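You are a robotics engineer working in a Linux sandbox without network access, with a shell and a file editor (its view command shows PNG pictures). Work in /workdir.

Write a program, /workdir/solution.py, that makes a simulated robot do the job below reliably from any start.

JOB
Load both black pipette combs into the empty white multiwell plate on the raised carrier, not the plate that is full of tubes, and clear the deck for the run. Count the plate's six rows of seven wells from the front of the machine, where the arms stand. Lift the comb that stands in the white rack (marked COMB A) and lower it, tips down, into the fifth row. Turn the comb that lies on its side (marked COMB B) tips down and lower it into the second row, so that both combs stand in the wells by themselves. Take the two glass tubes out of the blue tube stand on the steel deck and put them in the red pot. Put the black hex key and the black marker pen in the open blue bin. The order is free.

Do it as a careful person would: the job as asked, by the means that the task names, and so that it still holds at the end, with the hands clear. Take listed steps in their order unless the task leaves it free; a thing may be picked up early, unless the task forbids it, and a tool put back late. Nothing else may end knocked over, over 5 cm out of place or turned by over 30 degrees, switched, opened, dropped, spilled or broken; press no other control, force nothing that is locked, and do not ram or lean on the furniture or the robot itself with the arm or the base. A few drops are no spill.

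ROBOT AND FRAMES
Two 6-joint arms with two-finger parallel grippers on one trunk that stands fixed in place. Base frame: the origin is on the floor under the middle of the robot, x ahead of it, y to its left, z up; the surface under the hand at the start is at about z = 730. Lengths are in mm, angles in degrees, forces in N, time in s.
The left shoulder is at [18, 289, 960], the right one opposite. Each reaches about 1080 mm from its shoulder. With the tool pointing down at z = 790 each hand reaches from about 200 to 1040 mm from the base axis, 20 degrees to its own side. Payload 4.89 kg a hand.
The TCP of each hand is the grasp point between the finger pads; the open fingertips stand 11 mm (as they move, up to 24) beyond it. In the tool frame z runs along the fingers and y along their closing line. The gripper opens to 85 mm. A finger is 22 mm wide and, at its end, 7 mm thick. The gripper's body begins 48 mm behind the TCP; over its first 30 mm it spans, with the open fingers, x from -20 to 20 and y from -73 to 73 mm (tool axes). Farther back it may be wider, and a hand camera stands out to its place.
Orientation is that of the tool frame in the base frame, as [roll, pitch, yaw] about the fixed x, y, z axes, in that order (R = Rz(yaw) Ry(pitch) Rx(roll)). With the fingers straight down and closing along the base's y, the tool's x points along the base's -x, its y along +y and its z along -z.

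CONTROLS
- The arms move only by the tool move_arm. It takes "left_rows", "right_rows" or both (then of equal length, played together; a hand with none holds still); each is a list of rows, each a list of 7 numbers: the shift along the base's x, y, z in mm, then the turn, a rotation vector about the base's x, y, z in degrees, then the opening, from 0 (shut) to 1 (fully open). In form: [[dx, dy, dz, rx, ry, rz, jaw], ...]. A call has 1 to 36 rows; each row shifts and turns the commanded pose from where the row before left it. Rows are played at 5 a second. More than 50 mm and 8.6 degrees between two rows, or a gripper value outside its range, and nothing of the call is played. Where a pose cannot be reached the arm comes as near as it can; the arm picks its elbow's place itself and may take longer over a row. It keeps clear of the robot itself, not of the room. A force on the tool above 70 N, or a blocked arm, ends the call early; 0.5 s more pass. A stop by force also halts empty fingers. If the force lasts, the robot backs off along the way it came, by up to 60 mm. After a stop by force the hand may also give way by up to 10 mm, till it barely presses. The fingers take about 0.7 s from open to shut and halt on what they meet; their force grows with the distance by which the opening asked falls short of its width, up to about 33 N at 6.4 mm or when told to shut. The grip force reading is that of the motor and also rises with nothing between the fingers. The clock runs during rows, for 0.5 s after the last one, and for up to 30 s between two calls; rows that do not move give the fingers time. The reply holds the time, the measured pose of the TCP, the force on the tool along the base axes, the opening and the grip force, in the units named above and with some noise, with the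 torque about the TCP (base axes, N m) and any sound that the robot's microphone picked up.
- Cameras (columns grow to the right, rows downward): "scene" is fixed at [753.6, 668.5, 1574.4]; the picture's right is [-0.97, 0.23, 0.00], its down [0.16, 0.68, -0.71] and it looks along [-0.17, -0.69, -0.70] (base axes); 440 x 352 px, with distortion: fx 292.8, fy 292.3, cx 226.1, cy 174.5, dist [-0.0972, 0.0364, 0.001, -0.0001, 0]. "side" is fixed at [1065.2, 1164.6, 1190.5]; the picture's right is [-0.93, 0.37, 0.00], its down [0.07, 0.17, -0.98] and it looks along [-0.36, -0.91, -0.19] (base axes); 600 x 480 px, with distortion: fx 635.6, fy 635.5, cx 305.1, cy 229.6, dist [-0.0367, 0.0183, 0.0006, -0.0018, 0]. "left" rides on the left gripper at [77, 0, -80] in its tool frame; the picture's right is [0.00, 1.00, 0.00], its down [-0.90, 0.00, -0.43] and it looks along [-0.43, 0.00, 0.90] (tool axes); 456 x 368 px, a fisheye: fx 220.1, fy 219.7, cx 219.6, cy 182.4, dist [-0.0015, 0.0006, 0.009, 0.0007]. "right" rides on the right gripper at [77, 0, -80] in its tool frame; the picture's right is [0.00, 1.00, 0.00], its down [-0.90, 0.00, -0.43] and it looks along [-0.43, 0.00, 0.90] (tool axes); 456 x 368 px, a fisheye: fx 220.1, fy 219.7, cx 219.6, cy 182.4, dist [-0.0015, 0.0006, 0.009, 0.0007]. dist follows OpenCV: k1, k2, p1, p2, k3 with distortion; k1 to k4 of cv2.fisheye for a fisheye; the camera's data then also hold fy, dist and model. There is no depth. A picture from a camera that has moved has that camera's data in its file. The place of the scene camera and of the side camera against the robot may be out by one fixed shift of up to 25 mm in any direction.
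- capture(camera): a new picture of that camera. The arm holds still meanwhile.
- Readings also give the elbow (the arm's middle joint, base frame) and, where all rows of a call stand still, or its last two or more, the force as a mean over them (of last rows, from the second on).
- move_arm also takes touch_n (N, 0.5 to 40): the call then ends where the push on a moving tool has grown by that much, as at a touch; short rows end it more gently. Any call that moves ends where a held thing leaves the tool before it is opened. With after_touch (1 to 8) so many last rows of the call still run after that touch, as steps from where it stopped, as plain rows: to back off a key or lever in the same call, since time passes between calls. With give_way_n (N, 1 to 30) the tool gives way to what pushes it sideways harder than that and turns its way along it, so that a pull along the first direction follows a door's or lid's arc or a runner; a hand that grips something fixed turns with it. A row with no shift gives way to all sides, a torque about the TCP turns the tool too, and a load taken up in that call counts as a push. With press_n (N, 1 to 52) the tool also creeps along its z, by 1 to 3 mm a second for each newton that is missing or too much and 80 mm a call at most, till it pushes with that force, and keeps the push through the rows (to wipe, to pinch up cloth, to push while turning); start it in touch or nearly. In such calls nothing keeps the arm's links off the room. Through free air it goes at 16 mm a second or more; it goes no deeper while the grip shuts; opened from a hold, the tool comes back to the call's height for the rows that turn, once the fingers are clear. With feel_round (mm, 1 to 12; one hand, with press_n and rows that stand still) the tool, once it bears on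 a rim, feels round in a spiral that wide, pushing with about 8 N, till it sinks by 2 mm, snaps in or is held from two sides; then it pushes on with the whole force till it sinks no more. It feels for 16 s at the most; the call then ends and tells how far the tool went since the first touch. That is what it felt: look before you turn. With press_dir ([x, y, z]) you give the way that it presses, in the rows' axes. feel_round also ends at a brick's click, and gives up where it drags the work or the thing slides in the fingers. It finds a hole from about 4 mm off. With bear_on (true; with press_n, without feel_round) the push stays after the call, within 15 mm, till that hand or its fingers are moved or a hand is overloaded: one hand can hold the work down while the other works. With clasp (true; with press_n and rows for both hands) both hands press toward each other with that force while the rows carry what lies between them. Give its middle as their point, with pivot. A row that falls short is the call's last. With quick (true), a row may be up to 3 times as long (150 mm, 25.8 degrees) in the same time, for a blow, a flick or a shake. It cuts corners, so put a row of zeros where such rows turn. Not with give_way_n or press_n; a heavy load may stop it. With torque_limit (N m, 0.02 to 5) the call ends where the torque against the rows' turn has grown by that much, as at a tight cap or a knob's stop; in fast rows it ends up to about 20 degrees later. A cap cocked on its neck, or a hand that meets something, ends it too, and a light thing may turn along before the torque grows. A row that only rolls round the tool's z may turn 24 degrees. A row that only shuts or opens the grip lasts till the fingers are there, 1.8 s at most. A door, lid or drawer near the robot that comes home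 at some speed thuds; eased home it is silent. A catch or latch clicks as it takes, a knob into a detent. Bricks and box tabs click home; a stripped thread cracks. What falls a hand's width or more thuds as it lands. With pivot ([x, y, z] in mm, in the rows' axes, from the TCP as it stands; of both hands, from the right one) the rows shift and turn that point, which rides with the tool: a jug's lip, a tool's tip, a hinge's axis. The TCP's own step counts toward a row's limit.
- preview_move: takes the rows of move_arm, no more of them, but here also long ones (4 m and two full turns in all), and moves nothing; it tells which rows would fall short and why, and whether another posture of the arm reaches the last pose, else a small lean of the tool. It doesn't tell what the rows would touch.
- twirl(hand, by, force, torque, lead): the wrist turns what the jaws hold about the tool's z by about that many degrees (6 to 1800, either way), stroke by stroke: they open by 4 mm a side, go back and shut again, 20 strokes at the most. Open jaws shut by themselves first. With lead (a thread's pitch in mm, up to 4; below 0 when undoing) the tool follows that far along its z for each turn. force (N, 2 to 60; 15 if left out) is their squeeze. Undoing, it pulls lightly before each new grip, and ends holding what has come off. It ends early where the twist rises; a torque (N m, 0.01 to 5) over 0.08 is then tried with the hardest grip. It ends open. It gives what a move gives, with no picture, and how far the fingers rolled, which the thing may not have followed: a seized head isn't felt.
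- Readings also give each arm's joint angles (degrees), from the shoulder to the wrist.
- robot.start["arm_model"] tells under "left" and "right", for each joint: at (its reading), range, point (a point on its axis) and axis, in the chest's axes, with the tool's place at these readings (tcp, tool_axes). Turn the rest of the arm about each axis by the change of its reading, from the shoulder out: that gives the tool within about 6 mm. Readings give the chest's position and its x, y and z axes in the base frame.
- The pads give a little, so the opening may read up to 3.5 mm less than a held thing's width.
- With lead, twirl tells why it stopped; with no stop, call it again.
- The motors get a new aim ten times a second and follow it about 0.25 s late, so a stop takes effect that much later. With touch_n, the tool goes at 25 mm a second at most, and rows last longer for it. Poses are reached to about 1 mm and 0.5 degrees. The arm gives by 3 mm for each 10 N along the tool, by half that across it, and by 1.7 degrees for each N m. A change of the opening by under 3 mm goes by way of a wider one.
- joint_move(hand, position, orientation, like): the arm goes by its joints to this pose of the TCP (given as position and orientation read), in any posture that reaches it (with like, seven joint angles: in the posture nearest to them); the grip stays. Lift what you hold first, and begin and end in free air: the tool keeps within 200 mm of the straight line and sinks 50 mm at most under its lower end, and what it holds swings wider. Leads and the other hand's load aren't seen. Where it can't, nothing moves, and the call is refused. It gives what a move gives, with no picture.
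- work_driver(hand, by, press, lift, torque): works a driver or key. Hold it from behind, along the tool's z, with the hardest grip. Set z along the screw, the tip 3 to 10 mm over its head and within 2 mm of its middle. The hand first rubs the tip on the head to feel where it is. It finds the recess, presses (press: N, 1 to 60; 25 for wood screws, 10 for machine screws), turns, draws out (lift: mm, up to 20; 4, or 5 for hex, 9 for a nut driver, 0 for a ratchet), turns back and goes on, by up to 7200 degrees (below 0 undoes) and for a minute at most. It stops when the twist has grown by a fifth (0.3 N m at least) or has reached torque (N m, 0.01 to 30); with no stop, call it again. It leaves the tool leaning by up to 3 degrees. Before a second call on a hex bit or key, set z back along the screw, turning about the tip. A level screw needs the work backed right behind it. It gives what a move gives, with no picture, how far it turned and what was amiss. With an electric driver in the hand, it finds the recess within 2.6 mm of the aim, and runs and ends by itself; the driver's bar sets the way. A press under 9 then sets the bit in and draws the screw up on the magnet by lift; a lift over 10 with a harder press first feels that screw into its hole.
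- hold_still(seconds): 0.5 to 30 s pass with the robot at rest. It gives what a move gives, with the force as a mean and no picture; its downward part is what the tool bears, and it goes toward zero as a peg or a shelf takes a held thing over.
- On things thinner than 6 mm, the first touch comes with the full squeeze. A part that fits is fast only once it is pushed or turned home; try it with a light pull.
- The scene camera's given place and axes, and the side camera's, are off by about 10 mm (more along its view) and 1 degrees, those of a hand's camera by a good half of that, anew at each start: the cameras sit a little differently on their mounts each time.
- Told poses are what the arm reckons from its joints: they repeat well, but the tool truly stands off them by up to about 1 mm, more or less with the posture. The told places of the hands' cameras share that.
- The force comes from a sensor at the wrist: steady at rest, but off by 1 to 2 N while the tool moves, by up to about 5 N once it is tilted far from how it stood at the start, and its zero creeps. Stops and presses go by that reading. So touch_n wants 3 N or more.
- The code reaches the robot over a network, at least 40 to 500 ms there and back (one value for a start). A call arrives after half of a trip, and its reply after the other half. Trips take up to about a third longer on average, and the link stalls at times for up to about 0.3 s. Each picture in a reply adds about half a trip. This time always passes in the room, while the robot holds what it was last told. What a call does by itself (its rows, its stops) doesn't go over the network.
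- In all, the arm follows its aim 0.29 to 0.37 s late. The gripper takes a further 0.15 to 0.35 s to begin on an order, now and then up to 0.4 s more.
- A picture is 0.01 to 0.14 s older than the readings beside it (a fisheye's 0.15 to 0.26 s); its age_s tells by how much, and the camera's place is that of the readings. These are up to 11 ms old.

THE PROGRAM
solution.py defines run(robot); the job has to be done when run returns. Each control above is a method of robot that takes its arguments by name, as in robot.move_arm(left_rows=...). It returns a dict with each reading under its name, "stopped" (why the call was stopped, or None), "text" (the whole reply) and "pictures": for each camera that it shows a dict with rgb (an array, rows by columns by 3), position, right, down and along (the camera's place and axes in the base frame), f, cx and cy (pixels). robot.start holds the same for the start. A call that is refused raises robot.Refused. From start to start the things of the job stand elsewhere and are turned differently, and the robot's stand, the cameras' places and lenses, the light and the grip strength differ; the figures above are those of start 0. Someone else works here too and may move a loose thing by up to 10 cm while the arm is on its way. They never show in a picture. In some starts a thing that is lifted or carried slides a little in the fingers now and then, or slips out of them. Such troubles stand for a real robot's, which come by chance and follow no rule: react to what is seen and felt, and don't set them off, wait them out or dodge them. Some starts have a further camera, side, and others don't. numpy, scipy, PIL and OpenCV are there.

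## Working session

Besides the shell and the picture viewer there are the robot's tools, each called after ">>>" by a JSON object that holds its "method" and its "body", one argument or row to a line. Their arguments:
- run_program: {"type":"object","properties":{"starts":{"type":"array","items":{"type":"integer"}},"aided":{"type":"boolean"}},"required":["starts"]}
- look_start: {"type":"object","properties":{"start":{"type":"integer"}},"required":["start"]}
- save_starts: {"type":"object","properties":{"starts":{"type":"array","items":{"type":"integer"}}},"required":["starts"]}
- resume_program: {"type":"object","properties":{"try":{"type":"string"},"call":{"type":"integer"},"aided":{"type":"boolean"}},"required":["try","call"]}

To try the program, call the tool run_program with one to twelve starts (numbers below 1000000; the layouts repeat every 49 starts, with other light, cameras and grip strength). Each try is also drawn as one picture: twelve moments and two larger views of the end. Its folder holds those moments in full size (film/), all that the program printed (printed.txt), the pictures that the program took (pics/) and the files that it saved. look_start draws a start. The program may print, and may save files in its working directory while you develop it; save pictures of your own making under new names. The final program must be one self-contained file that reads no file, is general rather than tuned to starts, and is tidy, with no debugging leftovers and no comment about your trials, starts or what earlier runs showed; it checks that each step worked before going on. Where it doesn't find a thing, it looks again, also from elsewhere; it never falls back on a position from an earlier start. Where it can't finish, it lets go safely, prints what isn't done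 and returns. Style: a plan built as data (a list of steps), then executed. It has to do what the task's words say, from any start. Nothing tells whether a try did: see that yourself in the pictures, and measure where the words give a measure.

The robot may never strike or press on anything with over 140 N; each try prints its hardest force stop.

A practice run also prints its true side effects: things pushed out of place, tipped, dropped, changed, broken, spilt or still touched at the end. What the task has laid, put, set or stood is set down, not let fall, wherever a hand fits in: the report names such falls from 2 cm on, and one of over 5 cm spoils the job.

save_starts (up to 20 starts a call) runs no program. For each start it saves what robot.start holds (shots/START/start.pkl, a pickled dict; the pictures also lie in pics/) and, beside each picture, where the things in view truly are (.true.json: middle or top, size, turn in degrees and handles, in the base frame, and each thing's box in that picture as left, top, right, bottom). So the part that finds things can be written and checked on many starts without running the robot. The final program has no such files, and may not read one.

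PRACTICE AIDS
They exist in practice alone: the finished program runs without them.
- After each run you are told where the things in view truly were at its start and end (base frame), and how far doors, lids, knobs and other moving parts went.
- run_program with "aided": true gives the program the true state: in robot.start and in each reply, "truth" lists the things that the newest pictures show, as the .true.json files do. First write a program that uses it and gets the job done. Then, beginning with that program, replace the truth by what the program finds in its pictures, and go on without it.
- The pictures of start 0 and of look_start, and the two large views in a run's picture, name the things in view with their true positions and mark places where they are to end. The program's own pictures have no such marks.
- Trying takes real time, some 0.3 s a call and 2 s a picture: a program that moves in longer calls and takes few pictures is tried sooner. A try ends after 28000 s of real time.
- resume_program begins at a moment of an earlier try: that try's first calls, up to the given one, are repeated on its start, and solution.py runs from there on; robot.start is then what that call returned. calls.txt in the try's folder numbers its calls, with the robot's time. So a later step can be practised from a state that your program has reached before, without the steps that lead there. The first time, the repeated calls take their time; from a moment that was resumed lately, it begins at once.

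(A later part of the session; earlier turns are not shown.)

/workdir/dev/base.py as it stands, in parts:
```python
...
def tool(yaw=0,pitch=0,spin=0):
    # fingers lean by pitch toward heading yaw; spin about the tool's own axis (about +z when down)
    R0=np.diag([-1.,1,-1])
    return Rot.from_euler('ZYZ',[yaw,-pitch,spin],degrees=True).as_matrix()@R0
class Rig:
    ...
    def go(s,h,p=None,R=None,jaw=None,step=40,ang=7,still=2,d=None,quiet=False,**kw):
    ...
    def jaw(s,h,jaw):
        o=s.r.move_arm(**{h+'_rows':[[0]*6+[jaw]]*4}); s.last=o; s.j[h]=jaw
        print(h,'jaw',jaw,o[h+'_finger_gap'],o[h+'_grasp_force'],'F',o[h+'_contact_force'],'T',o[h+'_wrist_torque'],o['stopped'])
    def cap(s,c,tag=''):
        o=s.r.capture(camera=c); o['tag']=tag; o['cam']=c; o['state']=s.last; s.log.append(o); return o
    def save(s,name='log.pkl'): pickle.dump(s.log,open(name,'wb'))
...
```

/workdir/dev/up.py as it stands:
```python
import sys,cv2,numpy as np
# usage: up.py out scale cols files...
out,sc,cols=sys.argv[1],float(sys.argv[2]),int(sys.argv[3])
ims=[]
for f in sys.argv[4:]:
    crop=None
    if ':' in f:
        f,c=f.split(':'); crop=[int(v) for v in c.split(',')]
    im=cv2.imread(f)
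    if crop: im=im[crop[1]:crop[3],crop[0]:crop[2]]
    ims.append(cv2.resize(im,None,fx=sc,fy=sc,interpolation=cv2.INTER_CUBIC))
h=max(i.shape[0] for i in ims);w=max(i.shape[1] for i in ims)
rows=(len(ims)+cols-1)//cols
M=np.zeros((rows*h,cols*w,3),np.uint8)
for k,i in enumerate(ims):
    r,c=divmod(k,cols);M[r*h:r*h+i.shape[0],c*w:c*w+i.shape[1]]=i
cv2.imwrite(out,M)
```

View /workdir/tmp/a.png

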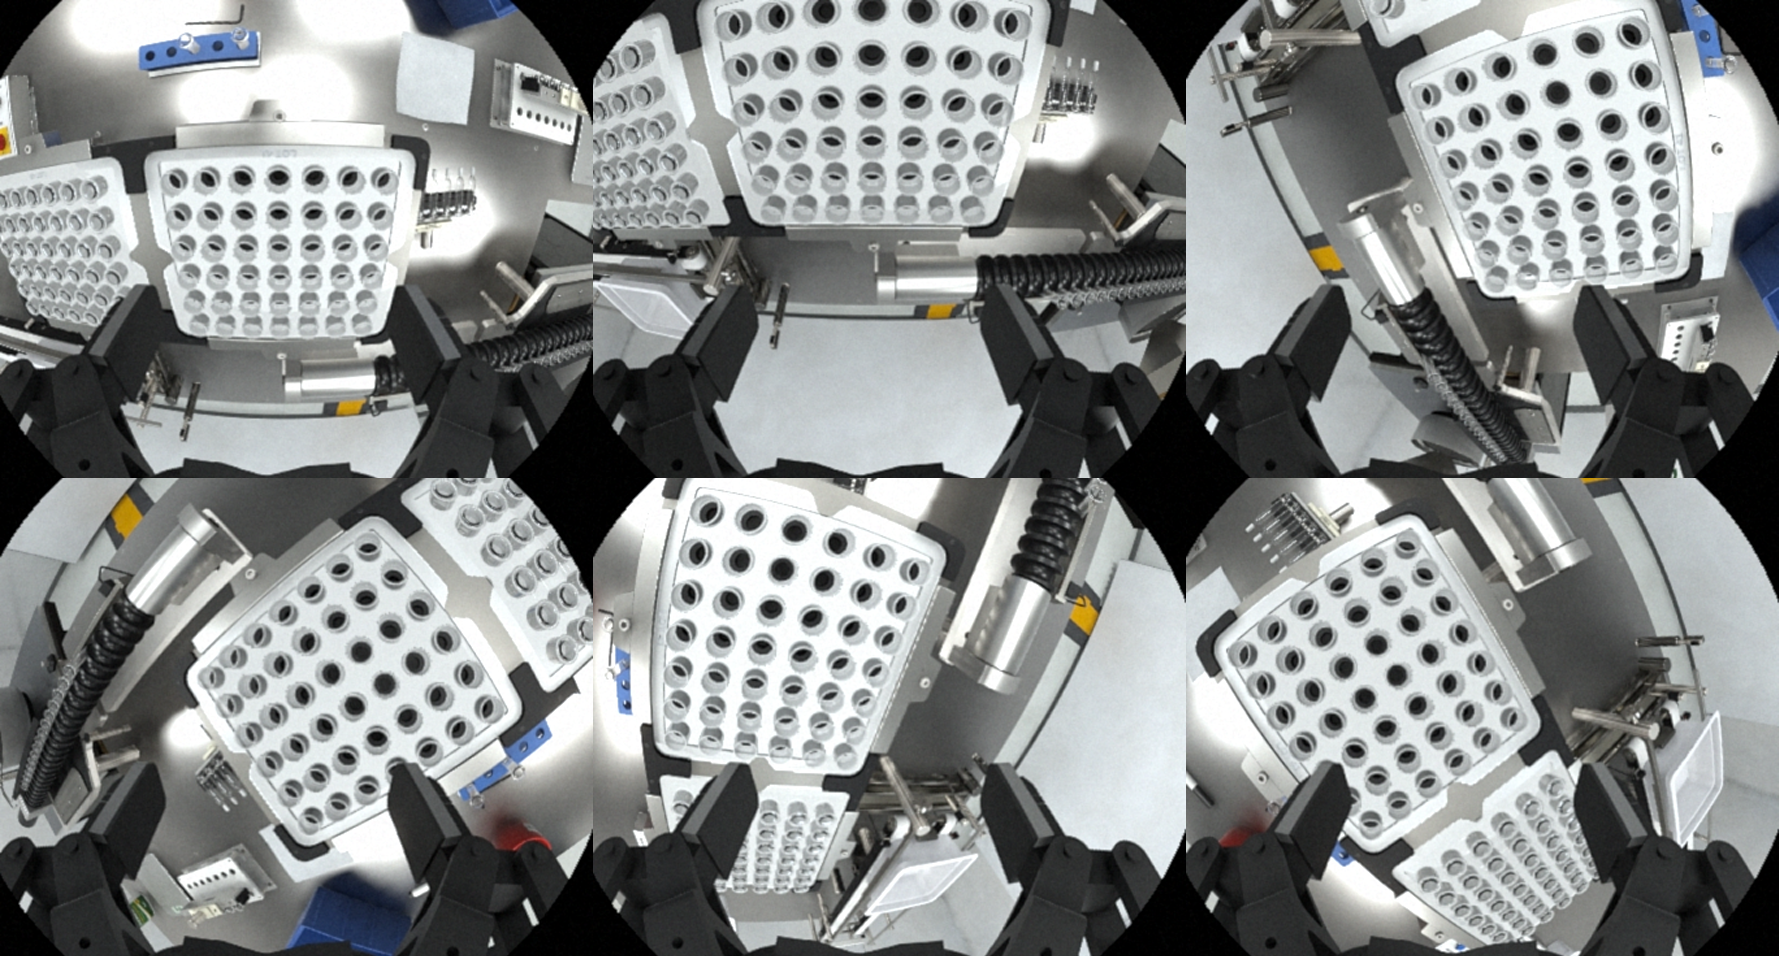

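View /workdir/tmp/b.png

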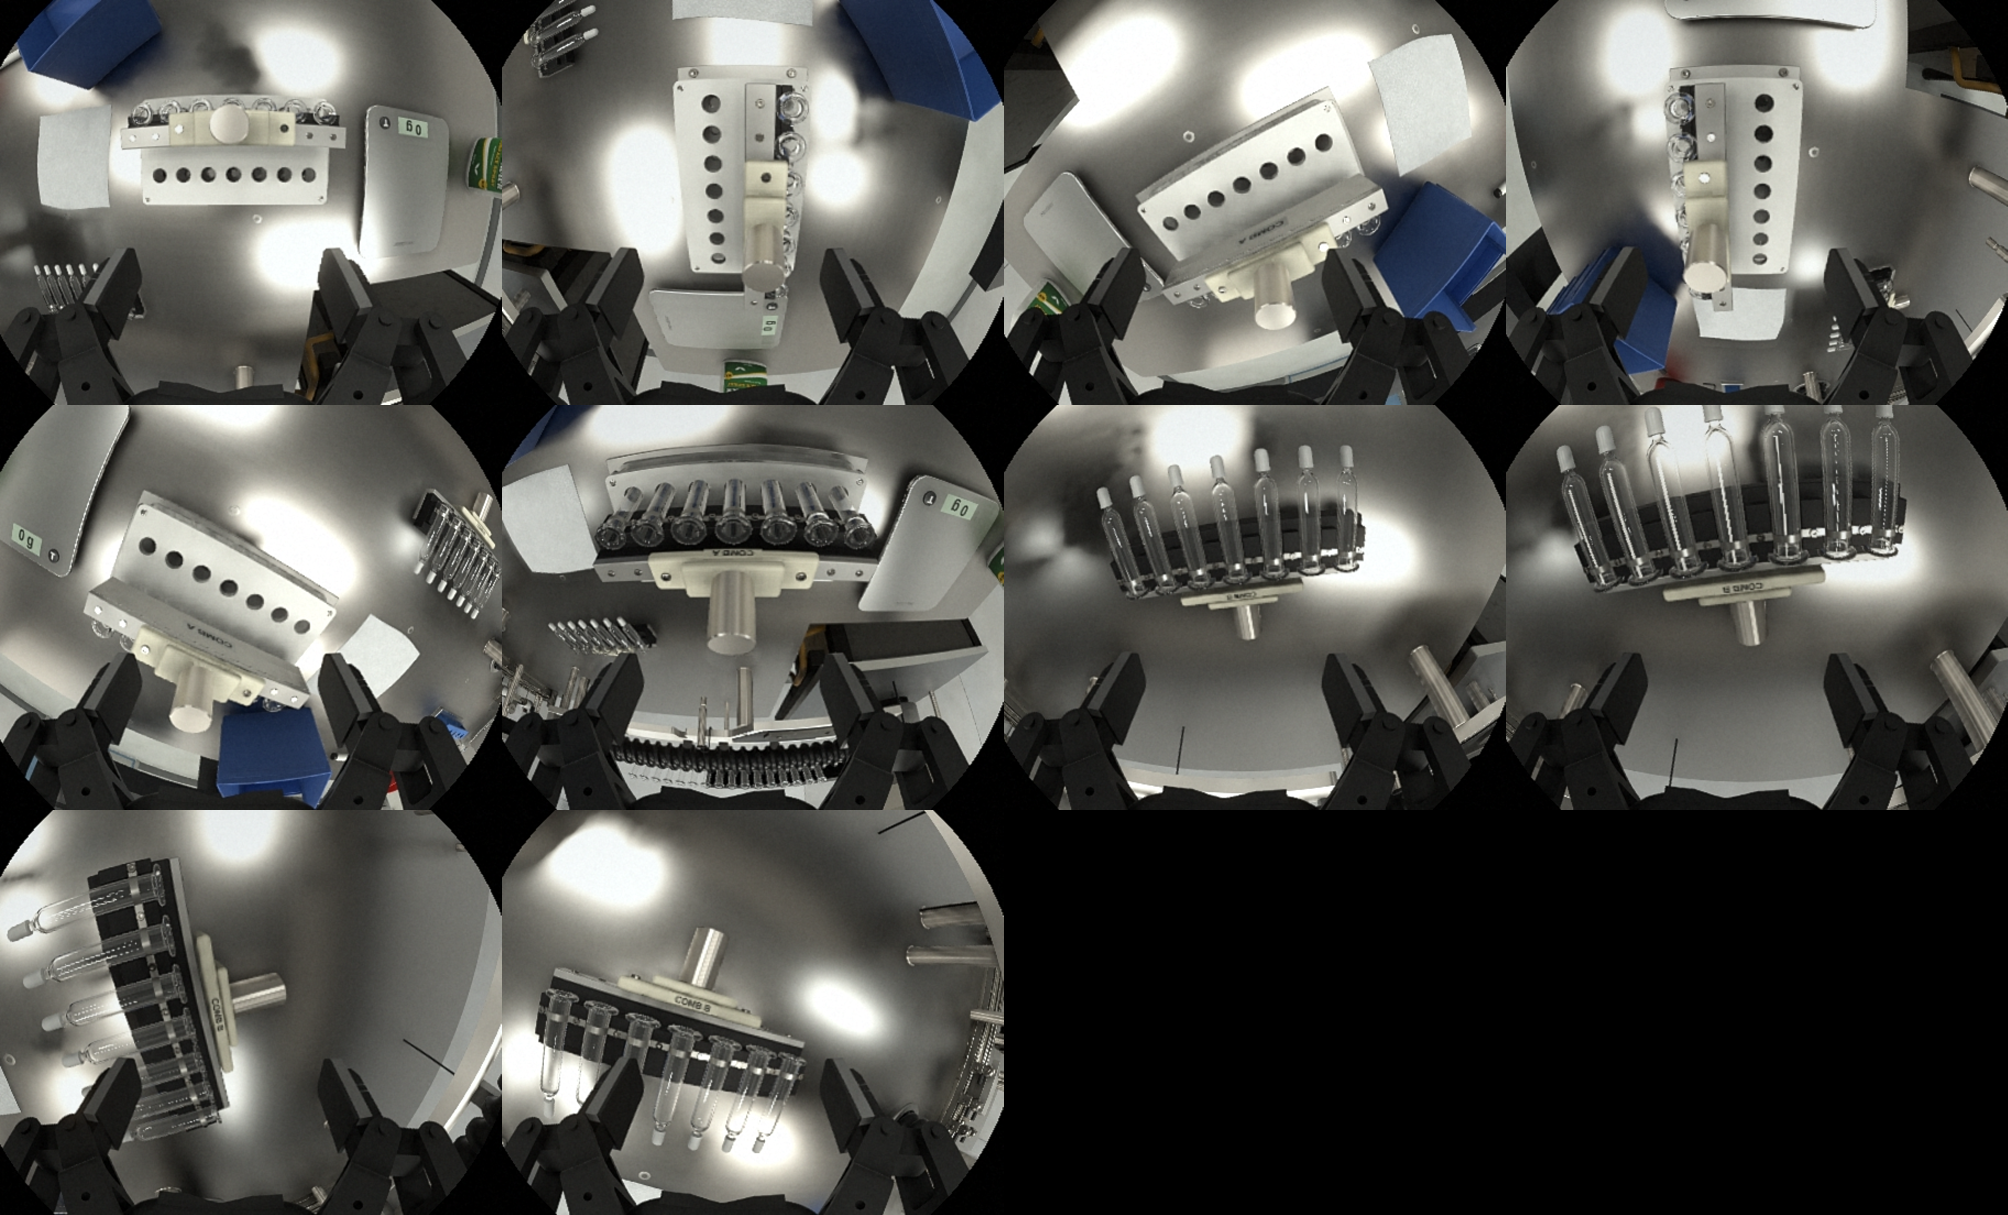

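```bash
cd /workdir; cat > dev/vis.py <<'E'
import numpy as np, cv2, copy
from scipy.spatial.transform import Rotation as Rot
from scipy.optimize import least_squares
class View:
    def __init__(s,pic,mount=np.zeros(6)):
        s.pic=pic; s.rgb=np.asarray(pic['rgb']); s.f=np.array([pic['f'],pic.get('fy',pic['f'])]); s.c=np.array([pic['cx'],pic['cy']])
        s.k=np.array(pic['dist']); s.fish=pic.get('model')=='fisheye'
        s.p0=np.array(pic['position'],float); s.R0=Rot.from_matrix(np.array([pic['right'],pic['down'],pic['along']]).T).as_matrix()
        s.set(mount)
    def set(s,m):
        s.p=s.p0+s.R0@m[:3]; s.R=s.R0@Rot.from_rotvec(np.radians(m[3:6])).as_matrix(); return s
    def bend(s,t):
        k=s.k;q=t*t; return t*(1+q*(k[0]+q*(k[1]+q*(k[2]+q*k[3]))))
    def project(s,P):
        X=(np.asarray(P,float)-s.p)@s.R
        if s.fish:
            r=np.maximum(np.hypot(X[...,0],X[...,1]),1e-9); t=np.arctan2(r,X[...,2])
            return X[...,:2]*(s.bend(t)/r)[...,None]*s.f+s.c
        x=X[...,0]/X[...,2];y=X[...,1]/X[...,2];r=x*x+y*y;k=s.k
        a=1+r*(k[0]+r*(k[1]+r*k[4]))
        return np.stack([x*a+2*k[2]*x*y+k[3]*(r+2*x*x),y*a+k[2]*(r+2*y*y)+2*k[3]*x*y],-1)*s.f+s.c
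    def ray(s,uv):
        m=(np.asarray(uv,float)-s.c)/s.f
        if not s.fish:
            n=cv2.undistortPoints(m.reshape(-1,1,2),np.eye(3),s.k).reshape(m.shape)
            d=np.concatenate([n,np.ones(m.shape[:-1]+(1,))],-1); return d/np.linalg.norm(d,axis=-1,keepdims=True)@s.R.T
        r=np.maximum(np.linalg.norm(m,axis=-1),1e-9); t=r.copy()
        for _ in range(8): t=t-(s.bend(t)-r)*.8
        return np.concatenate([m*(np.sin(t)/r)[...,None],np.cos(t)[...,None]],-1)@s.R.T
    def drop(s,uv,z):
        d=s.ray(uv); return s.p+d*((z-s.p[2])/d[...,2])[...,None]
    def plane(s,o,ex,ey,nx,ny,img=None):
        P=np.asarray(o)+np.arange(nx)[None,:,None]*np.asarray(ex)+np.arange(ny)[:,None,None]*np.asarray(ey)
        uv=s.project(P).astype(np.float32)
        return cv2.remap(s.rgb if img is None else img,uv[...,0],uv[...,1],cv2.INTER_CUBIC)
def dark_spots(v,size=27,cut=.5):
    g=cv2.cvtColor(v.rgb,cv2.COLOR_RGB2GRAY).astype(np.float32)
    bg=cv2.morphologyEx(cv2.GaussianBlur(g,(0,0),1),cv2.MORPH_CLOSE,cv2.getStructuringElement(cv2.MORPH_ELLIPSE,(size,size)))
    r=g/np.maximum(bg,1)
    n,lab,st,_=cv2.connectedComponentsWithStats(((r<cut)&(bg>90)).astype(np.uint8))
    out=[]
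    for i in range(1,n):
        x,y,w,h,a=st[i]
        if a<8 or max(w,h)>size or x<2 or y<2 or x+w>g.shape[1]-2 or y+h>g.shape[0]-2: continue
        sl=np.s_[y-1:y+h+1,x-1:x+w+1]
        m=cv2.dilate((lab[sl]==i).astype(np.uint8),np.ones((3,3)))
        W=np.clip((cut+.12-r[sl])/.24,0,1)*m
        yy,xx=np.mgrid[sl]
        out.append([(W*xx).sum()/W.sum(),(W*yy).sum()/W.sum(),W.sum()])
    return np.array(out).reshape(-1,3)
E
cat > dev/t2.py <<'E'
import sys;sys.path.insert(0,'dev')
from vis import *; import pickle
np.set_printoptions(precision=2,suppress=True,linewidth=150)
L=pickle.load(open('runs/005_start0/log.pkl','rb'))
V=[View(o['pictures'][o['cam']]) for o in L if o['tag']=='plate']
S=[dark_spots(v) for v in V]
ij=np.array([(i,j) for i in range(6) for j in range(-3,4)],float)
def grid(x): 
    c,s=np.cos(np.radians(x[3])),np.sin(np.radians(x[3])); a=(ij[:,0]-2.5)*x[4]; b=ij[:,1]*x[5]
    return np.c_[x[0]+c*a-s*b,x[1]+s*a+c*b,np.full(42,x[2])]
x=np.r_[881,-183,990,0,30.2,28.4,np.zeros(6)]
for gate in (12,6,2,1.5):
    M=[]
    for v,s in zip(V,S):
        u=v.set(x[6:]).project(grid(x)); d=np.linalg.norm(u[:,None]-s[None,:,:2],axis=2); j=d.argmin(1); ok=(d.min(1)<gate)&(s[j,2]>20)
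        M.append((np.where(ok)[0],s[j[ok],:2]))
    f=lambda x:np.concatenate([(v.set(x[6:]).project(grid(x)[i])-u).ravel() for v,(i,u) in zip(V,M)]+[x[6:9]/6*.2,x[9:]/.6*.2])
    r=least_squares(f,x,loss='soft_l1',f_scale=.5);x=r.x
    print(x,[len(m[0]) for m in M],r.fun.std())
print(np.sqrt(np.diag(np.linalg.inv(r.jac.T@r.jac)))*r.fun.std())
for v,(i,u) in zip(V,M): e=v.project(grid(x)[i])-u; print(e.mean(0),e.std(0))
mr=x[6:]
V=[View(o['pictures'][o['cam']]) for o in L if o['tag']=='A'][:5]
S=[dark_spots(v,cut=.6) for v in V]
def row(x):
    b=np.arange(-3,4)*x[4]; return np.c_[x[0]-np.sin(np.radians(x[3]))*b,x[1]+np.cos(np.radians(x[3]))*b,np.full(7,x[2])]
x=np.r_[690,340,775,0,28.4,np.zeros(6)]
for gate in (14,6,2,1.5):
    M=[]
    for v,s in zip(V,S):
        u=v.set(x[5:]).project(row(x)); d=np.linalg.norm(u[:,None]-s[None,:,:2],axis=2); j=d.argmin(1); ok=(d.min(1)<gate)&(s[j,2]>20)
        M.append((np.where(ok)[0],s[j[ok],:2]))
    f=lambda x:np.concatenate([(v.set(x[5:]).project(row(x)[i])-u).ravel() for v,(i,u) in zip(V,M)]+[x[5:8]/6*.2,x[8:]/.6*.2])
    r=least_squares(f,x,loss='soft_l1',f_scale=.5);x=r.x
    print(x,[len(m[0]) for m in M],r.fun.std())
print(np.sqrt(np.diag(np.linalg.inv(r.jac.T@r.jac)))*r.fun.std())
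for v,(i,u) in zip(V,M): e=v.project(row(x)[i])-u; print(e.mean(0),e.std(0))
pickle.dump({'right':mr,'left':x[5:]},open('tmp/mount0.pkl','wb'))
E
python3 dev/t2.py
```

```text
[ 880.1  -182.64  992.02    0.06   30.24   28.27    7.35    7.68   14.51    0.3    -0.63   -0.27] [19, 15, 25, 37, 8, 23] 4.84304578057876
[ 880.43 -182.34  990.65   -0.03   30.3    28.34    3.56    5.24   16.92   -0.19    0.37    0.07] [20, 28, 39, 41, 35, 40] 0.7697271612656374
[ 880.23 -182.36  991.44   -0.01   30.25   28.31    3.59    5.83   16.66   -0.09    0.36    0.06] [20, 28, 33, 41, 33, 40] 0.20835759210696467
[ 880.23 -182.36  991.44   -0.01   30.25   28.31    3.59    5.83   16.66   -0.09    0.36    0.06] [20, 28, 33, 41, 33, 40] 0.20835759562564674
[0.08 0.03 0.29 0.02 0.03 0.02 0.13 0.19 0.16 0.03 0.03 0.02]
[ 0.08 -0.01] [0.09 0.13]
[ 0.04 -0.05] [0.15 0.24]
[-0.16 -0.06] [0.2  0.21]
[0.1 0.1] [0.2  0.16]
[-0.04  0.12] [0.18 0.24]
[-0.04 -0.14] [0.18 0.17]
[702.4  341.27 775.73  -0.37  28.66   7.53   3.16   5.07   0.12   0.24   0.32] [7, 0, 0, 7, 4] 0.10088861395992692
[702.22 341.4  775.17  -0.21  28.35   5.98   3.26   8.49   0.28   0.6    0.26] [7, 7, 7, 7, 7] 0.18536672852988317
[702.22 341.4  775.17  -0.21  28.35   5.98   3.26   8.49   0.28   0.6    0.26] [7, 7, 7, 7, 7] 0.18536672852988317
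[702.22 341.4  775.17  -0.21  28.35   5.98   3.26   8.49   0.28   0.6    0.26] [7, 7, 7, 7, 7] 0.18536672852988317
[0.07 0.06 0.64 0.2  0.11 0.63 0.69 1.35 0.14 0.16 0.18]
[-0.06 -0.01] [0.12 0.08]
[ 0.16 -0.14] [0.2  0.37]
[-0.09 -0.02] [0.09 0.08]
[0.1  0.08] [0.07 0.13]
[-0.08  0.  ] [0.1  0.13]
```

```bash
cd /workdir; cat > dev/meas.py <<'E'
import sys;sys.path.insert(0,'dev')
from vis import *; import pickle
np.set_printoptions(precision=2,suppress=True,linewidth=150)
def load(run,mf='tmp/mount0.pkl'):
    M=pickle.load(open(mf,'rb')); L=pickle.load(open(f'runs/{run}/log.pkl','rb'))
    out=[]
    for o in L:
        c=o.get('cam') or list(o['pictures'])[0]
        v=View(o['pictures'][c],M.get(c,np.zeros(6))); v.tag=o['tag']; v.o=o; out.append(v)
    return out
def ortho(v,O,ea,eb,ar,br,sc=5,step=10):
    O,ea,eb=map(np.array,(O,ea,eb))
    im=v.plane(O+ea*ar[0]+eb*br[0],ea/sc,eb/sc,int((ar[1]-ar[0])*sc),int((br[1]-br[0])*sc))[...,::-1].copy()
    ov=im.copy()
    for a in range(int(np.ceil(ar[0]/step))*step,int(ar[1]),step):
        x=int(round((a-ar[0])*sc)); cv2.line(ov,(x,0),(x,9999),(0,0,255),1); cv2.putText(im,str(a),(x-8,10),0,.35,(0,255,255),1); cv2.putText(ov,str(a),(x-8,10),0,.35,(0,255,255),1)
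    for b in range(int(np.ceil(br[0]/step))*step,int(br[1]),step):
        y=int(round((b-br[0])*sc)); cv2.line(ov,(0,y),(9999,y),(0,0,255),1); cv2.putText(im,str(b),(0,y+4),0,.35,(0,255,255),1); cv2.putText(ov,str(b),(0,y+4),0,.35,(0,255,255),1)
    return cv2.addWeighted(im,.75,ov,.25,0)
def tile(ims,cols,f='tmp/a.png'):
    h=max(i.shape[0] for i in ims);w=max(i.shape[1] for i in ims)
    M=np.zeros(((len(ims)+cols-1)//cols*h,cols*w,3),np.uint8)
    for k,i in enumerate(ims):
        r,c=divmod(k,cols);M[r*h:r*h+i.shape[0],c*w:c*w+i.shape[1]]=i
    cv2.imwrite(f,M)
E
cat > dev/t3.py <<'E'
from meas import *
V=load('005_start0')+load('004_start0')
B=[v for v in V if v.tag=='B']
u=np.array([np.cos(np.radians(8)),np.sin(np.radians(8)),0]);l=np.array([-u[1],u[0],0]);n=np.array([0,0,-1.])
O=np.array([915,91,761.5])-80.5*u
tile([ortho(B[0],O,l,u,(-5,115),(-10,170),5),ortho(B[3],O+n*16.5,l,u,(-5,115),(-10,170),5),ortho(B[2],O+n*8,l,u,(-5,115),(-10,170),5)],3)
E
PYTHONPATH=dev python3 dev/t3.py
```

```text
Traceback (most recent call last):
  File "/workdir/dev/t3.py", line 1, in <module>
    from meas import *
  File "/workdir/dev/meas.py", line 2, in <module>
    from vis import *; import pickle
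    ^^^^^^^^^^^^^^^^^
  File "/workdir/dev/vis.py", line 1, in <module>
    import numpy as np, cv2, copy
ModuleNotFoundError: No module named 'cv2'
```

View /workdir/tmp/a.png

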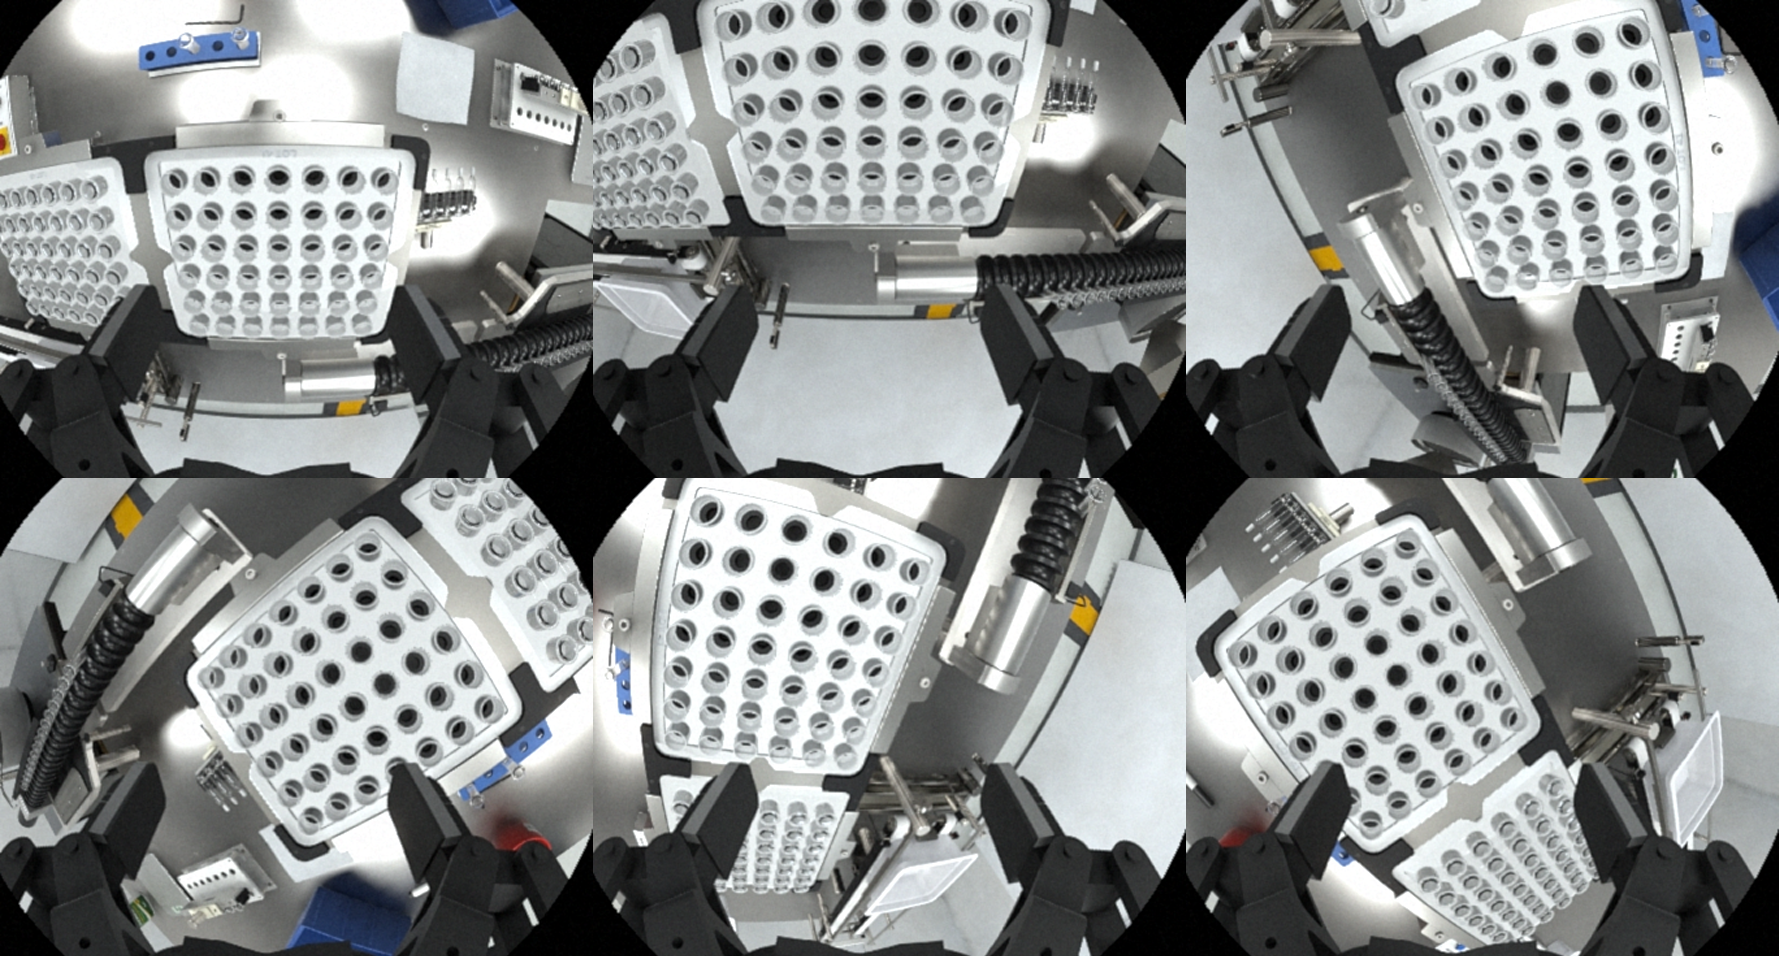

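```bash
cd /workdir; python3 dev/t3.py
```

```text
(no output)
```

View /workdir/tmp/a.png

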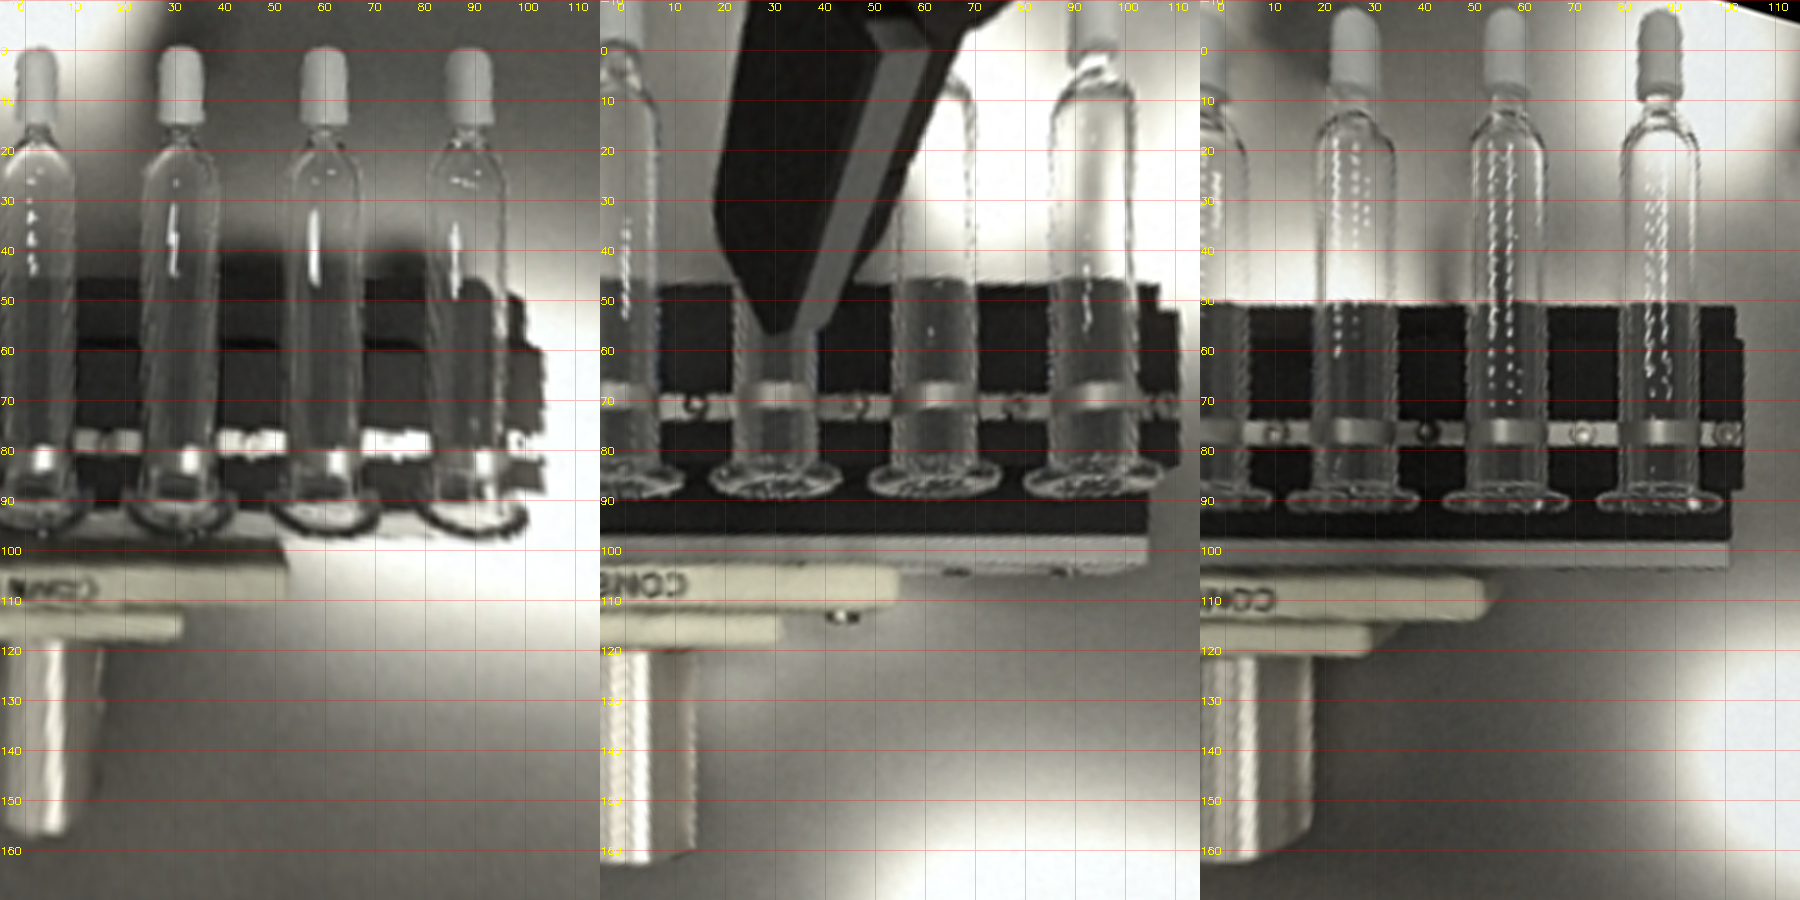

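```bash
cd /workdir; cat > dev/e3.py <<'E'
def Rz(a): return Rot.from_euler('z',a,degrees=True).as_matrix()
def Ry(a): return Rot.from_euler('y',a,degrees=True).as_matrix()
def tr(g,n='pipette comb'):
    for t in g.last.get('truth',[]):
        if t['name']==n: print('   ',t['centre'],t['yaw'],t['tilt'],t['foot_top_z'],t.get('handles'))
def run(robot):
    g=Rig(robot)
    g.go('left',[300,600,1150],tool(30))
    # comb A
    RA=Ry(5.3); OA=np.array([632.6,340,735.8]); gp=np.array([16.5,0,147]); gR=tool(30,45)
    P=OA+RA@gp; R=RA@gR
    g.go('right',P-R[:,2]*80+[0,0,120],R); g.cap('right','preA')
    g.go('right',P-R[:,2]*60,R); g.cap('right','preA')
    g.go('right',P,R,step=15); g.cap('right','preA')
    g.jaw('right',0); g.cap('right','inA'); 
    g.go('right',d=RA@[0,0,60],step=10,still=4); g.cap('right','inA'); tr(g)
    g.go('right',d=[0,0,230],R=gR,step=25,still=4); g.cap('right','inA'); tr(g)
    O=np.array([925.7,-183,1010])
    g.go('right',O+gp+[0,0,10],gR,step=25,still=4); g.cap('right','inA'); g.cap('side'); tr(g)
    g.go('right',O+gp-[0,0,20],gR,step=5,touch_n=5); g.cap('right','inA');tr(g)
    g.go('right',O+gp-[0,0,75],gR,step=5,touch_n=5); g.cap('right','inA'); g.cap('side');tr(g)
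    g.jaw('right',.6)
    g.go('right',d=-gR[:,2]*70,step=15); g.cap('right','doneA'); g.cap('side');tr(g)
    g.go('right',[478,-292,1200],tool())
    # comb B
    u=Rz(8)[:,0]; H=np.array([974,99,745.])+u*4; R=tool(8,20)
    P=H-R[:,2]*14
    g.go('left',[600,250,1100],tool(0,10))
    g.go('left',P+[-30,0,120],R,jaw=.65)
    g.go('left',P+[0,0,30],R); g.cap('left','preB')
    g.go('left',P,R,step=10,touch_n=5)
    g.jaw('left',0); g.cap('left','inB');tr(g)
    g.go('left',d=[-10,0,40],step=10,still=4); g.cap('left','inB'); g.cap('side');tr(g)
    g.save()
E
cat dev/base.py dev/e3.py > solution.py
```

```text
(no output)
```

>>> {"method": "run_program", "body": {
  "starts": [0],
  "aided": true
}}

```text
start 0: the program ran to its end; ended at 59 s after 36 calls; force stops 0; side effects: comb b is still touched; picture: runs/006_start0/film.png
truly, at the start (base frame, mm): pipette comb middle [650.0, 340.0, 815.0], turned -90.0 degrees; left plate fifth row top [926.0, -183.0, 964.0], turned -90.0 degrees; pipette comb middle [915.0, 91.0, 751.0], turned -82.0 degrees; left plate second row top [836.0, -183.0, 964.0], turned -90.0 degrees; glass tube middle [650.0, -236.0, 788.0], turned -90.0 degrees; reject pot middle [471.0, -270.0, 773.0], turned 15.0 degrees; glass tube middle [650.0, -308.0, 788.0], turned -90.0 degrees; hex key middle [581.0, -291.0, 732.0], turned 84.0 degrees; parts bin middle [441.0, 115.0, 792.0], turned -54.0 degrees; marker pen middle [469.0, -106.0, 739.0], turned -84.0 degrees; glass tube middle [805.0, -350.0, 955.0], turned -90.0 degrees; glass tube middle [805.0, -378.0, 955.0], turned -90.0 degrees; glass tube middle [805.0, -407.0, 955.0], turned -90.0 degrees; glass tube middle [805.0, -435.0, 955.0], turned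 -90.0 degrees; glass tube middle [836.0, -350.0, 955.0], turned -90.0 degrees; glass tube middle [836.0, -378.0, 955.0], turned -90.0 degrees
truly, at the end (base frame, mm): pipette comb middle [944.0, -183.0, 1043.0], turned -90.0 degrees; left plate fifth row top [927.0, -183.0, 964.0], turned -90.0 degrees; pipette comb middle [904.0, 92.0, 782.0], turned -82.0 degrees; left plate second row top [836.0, -183.0, 964.0], turned -90.0 degrees; glass tube middle [650.0, -236.0, 788.0], turned -90.0 degrees; reject pot middle [471.0, -270.0, 773.0], turned 15.0 degrees; glass tube middle [650.0, -308.0, 788.0], turned -90.0 degrees; hex key middle [581.0, -291.0, 732.0], turned 84.0 degrees; parts bin middle [441.0, 115.0, 792.0], turned -54.0 degrees; marker pen middle [469.0, -106.0, 739.0], turned -84.0 degrees; glass tube middle [1157.0, 99.0, 954.0], turned -90.0 degrees; glass tube middle [1157.0, 127.0, 954.0], turned -90.0 degrees; glass tube middle [1157.0, 155.0, 954.0], turned -90.0 degrees; glass tube middle [1157.0, 184.0, 954.0], turned -90.0 degrees; glass tube middle [1157.0, 212.0, 954.0], turned -90.0 degrees; glass tube middle [1157.0, 240.0, 954.0], turned -90.0 degrees
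truly, parts that move: spray bottle trigger turns from 0 (shut) to 20 (open) degrees: -0 at the start, -0 to -0 on the way, -0 at the end; digital scale tare button slides from 0 (shut) to 2 (open) mm: -0 at the start, -0 to -0 on the way, -0 at the end; plate carrier turns from 0 (shut) to 180 (open) degrees: 0 at the start, 0 to 0 on the way, -0 at the end
5.0]]
right t 31.6 pos [942.1, -183.0, 1137.4] err [-0.1  0.   0.4] aerr 0.28 F [-0.4, 2.6, -2.9] T [-0.33, 0.09, -0.19] gap 24.8 32.7 q [2, 40, 0, 56, 137, 70, -21] None
    [936.0, -182.0, 1071.0] -90.0 0 [990.0, 1152.0] [[943.0, -182.0, 1130.0]]
    [915.0, 91.0, 751.0] -82.0 90 [730.0, 773.0] [[974.0, 99.0, 745.0]]
right t 34.2 pos [942.2, -182.9, 1111.3] err [ 0.   0.1 29.3] aerr 0.14 F [-0.6, 1.7, -0.6] T [-0.25, 0.14, -0.15] gap 24.8 32.5 q [1, 40, 0, 59, 141, 70, -21] stopped in row 8 (right hand): the force on the tool changed by as much as was asked; the commanded pose now lies on the row's line, as far along as the tool got
    [936.0, -182.0, 1045.0] -90.0 0 [964.0, 1125.0] [[943.0, -182.0, 1104.0]]
    [915.0, 91.0, 751.0] -82.0 90 [730.0, 773.0] [[974.0, 99.0, 745.0]]
right jaw 0.6 50.7 0.0 F [-0.5, 2.2, 1.8] T [-0.3, 0.1, -0.18] None
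right t 38.9 pos [898.7, -207.5, 1160.6] err [-0.6  0.  -0.1] aerr 0.0 F [0.1, 2.0, 1.6] T [-0.28, 0.17, -0.14] gap 50.7 0.0 q [0, 32, 0, 66, 138, 69, -23] None
    [944.0, -183.0, 1043.0] -90.0 7 [960.0, 1125.0] [[958.0, -183.0, 1101.0]]
    [915.0, 91.0, 751.0] -82.0 90 [730.0, 773.0] [[974.0, 99.0, 745.0]]
right t 42.6 pos [478.9, -292.1, 1200.4] err [ 0.9 -0.1  0.4] aerr 0.36 F [-0.3, 0.0, -0.1] T [0.03, -0.04, 0.0] gap 50.7 0.1 q [-1, -10, 0, 90, 81, 90, -1] None
left t 46.2 pos [600.2, 249.9, 1099.5] err [ 0.2 -0.1 -0.5] aerr 0.14 F [-0.7, 0.5, -0.2] T [-0.07, -0.1, -0.02] gap 85.3 0.0 q [4, 3, 0, 96, 110, 91, 4] None
left t 49.6 pos [942.8, 99.9, 878.6] err [-0.4  1.   0.4] aerr 0.35 F [-1.1, 0.6, 0.3] T [-0.09, -0.15, -0.06] gap 55.1 0.1 q [14, 63, 0, 39, 121, 97, 20] None
left t 51.3 pos [973.6, 98.3, 788.4] err [ 0.4 -0.6  0.2] aerr 0.34 F [-1.0, 0.7, -0.4] T [-0.1, -0.15, -0.07] gap 55.1 0.0 q [13, 75, 0, 28, 122, 97, 20] None
left t 53.9 pos [973.5, 99.0, 758.6] err [0.3 0.1 0.4] aerr 0.34 F [-1.1, 0.4, 0.1] T [-0.07, -0.14, -0.06] gap 55.1 0.1 q [13, 77, 0, 29, 124, 97, 20] None
left jaw 0 24.8 32.7 F [-3.0, 1.0, 3.4] T [-0.2, -0.17, -0.14] None
    [944.0, -183.0, 1043.0] -90.0 7 [960.0, 1125.0] [[958.0, -183.0, 1101.0]]
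    [915.0, 91.0, 752.0] -82.0 90 [730.0, 773.0] [[974.0, 99.0, 745.0]]
left t 58.6 pos [963.2, 99.6, 798.4] err [-0.2  0.7 -0.4] aerr 0.22 F [-1.4, 0.3, -5.0] T [-0.01, -0.5, -0.06] gap 24.8 32.4 q [13, 71, 0, 34, 124, 97, 20] None
    [944.0, -183.0, 1043.0] -90.0 7 [960.0, 1125.0] [[958.0, -183.0, 1101.0]]
    [904.0, 92.0, 784.0] -82.0 84 [754.0, 813.0] [[963.0, 100.0, 783.0]]
```

```bash
cd /workdir; head -22 runs/006_start0/printed.txt | grep -v '^    .915' | cut -c1-200; P=runs/006_start0/pics; ls $P | grep png | tr '\n' ' '; python3 dev/up.py tmp/a.png 1.1 4 $(ls $P/*_right.png $P/*_left.png | grep -v 000_ | head -12);  python3 dev/up.py tmp/b.png 1.5 2 $(ls $P/*_side.png | grep -v 000_)
```

```text
left t 3.5 pos [299.7, 599.9, 1150.5] err [-0.3 -0.1  0.5] aerr 0.14 F [-0.3, -0.1, 0.1] T [0.0, -0.06, 0.0] gap 85.3 0.1 q [-64, -31, 0, 111, 80, 90, -34] None
right t 7.9 pos [618.5, 311.4, 1060.7] err [-0.6 -0.3 -0.8] aerr 0.22 F [-0.8, 1.8, 1.0] T [-0.22, 0.0, -0.16] gap 85.3 0.1 q [47, 45, 0, 56, 141, 99, 14] None
right t 10.1 pos [630.4, 318.2, 926.4] err [ 0.5 -0.6  0.1] aerr 0.27 F [-0.2, 2.2, 1.8] T [-0.33, 0.12, -0.15] gap 85.3 0.1 q [46, 54, 0, 61, 155, 99, 14] None
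right t 12.4 pos [662.2, 340.6, 880.4] err [-0.4  0.6 -0.2] aerr 0.14 F [-0.3, 1.4, 2.0] T [-0.26, 0.1, -0.1] gap 85.3 0.0 q [46, 62, 0, 52, 154, 98, 14] None
right jaw 0 24.8 32.9 F [1.3, 1.7, 2.6] T [-0.32, -0.01, -0.18] None
right t 18.0 pos [668.1, 340.1, 940.3] err [ 0.1 -0.2 -0.6] aerr 0.14 F [0.0, 1.8, -3.3] T [-0.26, 0.07, -0.12] gap 24.8 33.0 q [46, 59, 0, 49, 148, 98, 14] None
    [656.0, 341.0, 875.0] -90.0 5 [792.0, 957.0] [[667.0, 341.0, 933.0]]
right t 21.7 pos [667.9, 339.8, 1170.3] err [-0.2 -0.3  0. ] aerr 0.28 F [-0.2, 2.5, -3.6] T [-0.31, 0.07, -0.22] gap 24.8 32.3 q [46, 55, 0, 25, 124, 102, 12] None
    [661.0, 340.0, 1104.0] -90.0 0 [1023.0, 1185.0] [[668.0, 341.0, 1163.0]]
right t 28.2 pos [941.5, -182.8, 1168.0] err [-0.7  0.2  1. ] aerr 0.39 F [0.2, 2.9, -2.8] T [-0.37, 0.15, -0.21] gap 24.8 33.1 q [1, 39, 0, 53, 133, 70, -21] None
    [935.0, -182.0, 1101.0] -89.0 0 [1020.0, 1183.0] [[942.0, -182.0, 1161.0]]
right t 31.6 pos [942.1, -183.0, 1137.4] err [-0.1  0.   0.4] aerr 0.28 F [-0.4, 2.6, -2.9] T [-0.33, 0.09, -0.19] gap 24.8 32.7 q [2, 40, 0, 56, 137, 70, -21] None
    [936.0, -182.0, 1071.0] -90.0 0 [990.0, 1152.0] [[943.0, -182.0, 1130.0]]
right t 34.2 pos [942.2, -182.9, 1111.3] err [ 0.   0.1 29.3] aerr 0.14 F [-0.6, 1.7, -0.6] T [-0.25, 0.14, -0.15] gap 24.8 32.5 q [1, 40, 0, 59, 141, 70, -21] stopped in row 8 (right hand): the force
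    [936.0, -182.0, 1045.0] -90.0 0 [964.0, 1125.0] [[943.0, -182.0, 1104.0]]
right jaw 0.6 50.7 0.0 F [-0.5, 2.2, 1.8] T [-0.3, 0.1, -0.18] None
right t 38.9 pos [898.7, -207.5, 1160.6] err [-0.6  0.  -0.1] aerr 0.0 F [0.1, 2.0, 1.6] T [-0.28, 0.17, -0.14] gap 50.7 0.0 q [0, 32, 0, 66, 138, 69, -23] None
000_left.png 000_right.png 000_scene.png 000_side.png 004_right.png 006_right.png 008_right.png 011_right.png 013_right.png 016_right.png 019_right.png 020_side.png 022_right.png 025_right.png 026_side.png 029_right.png 030_side.png 038_left.png 041_left.png 044_left.png 045_side.png 
```

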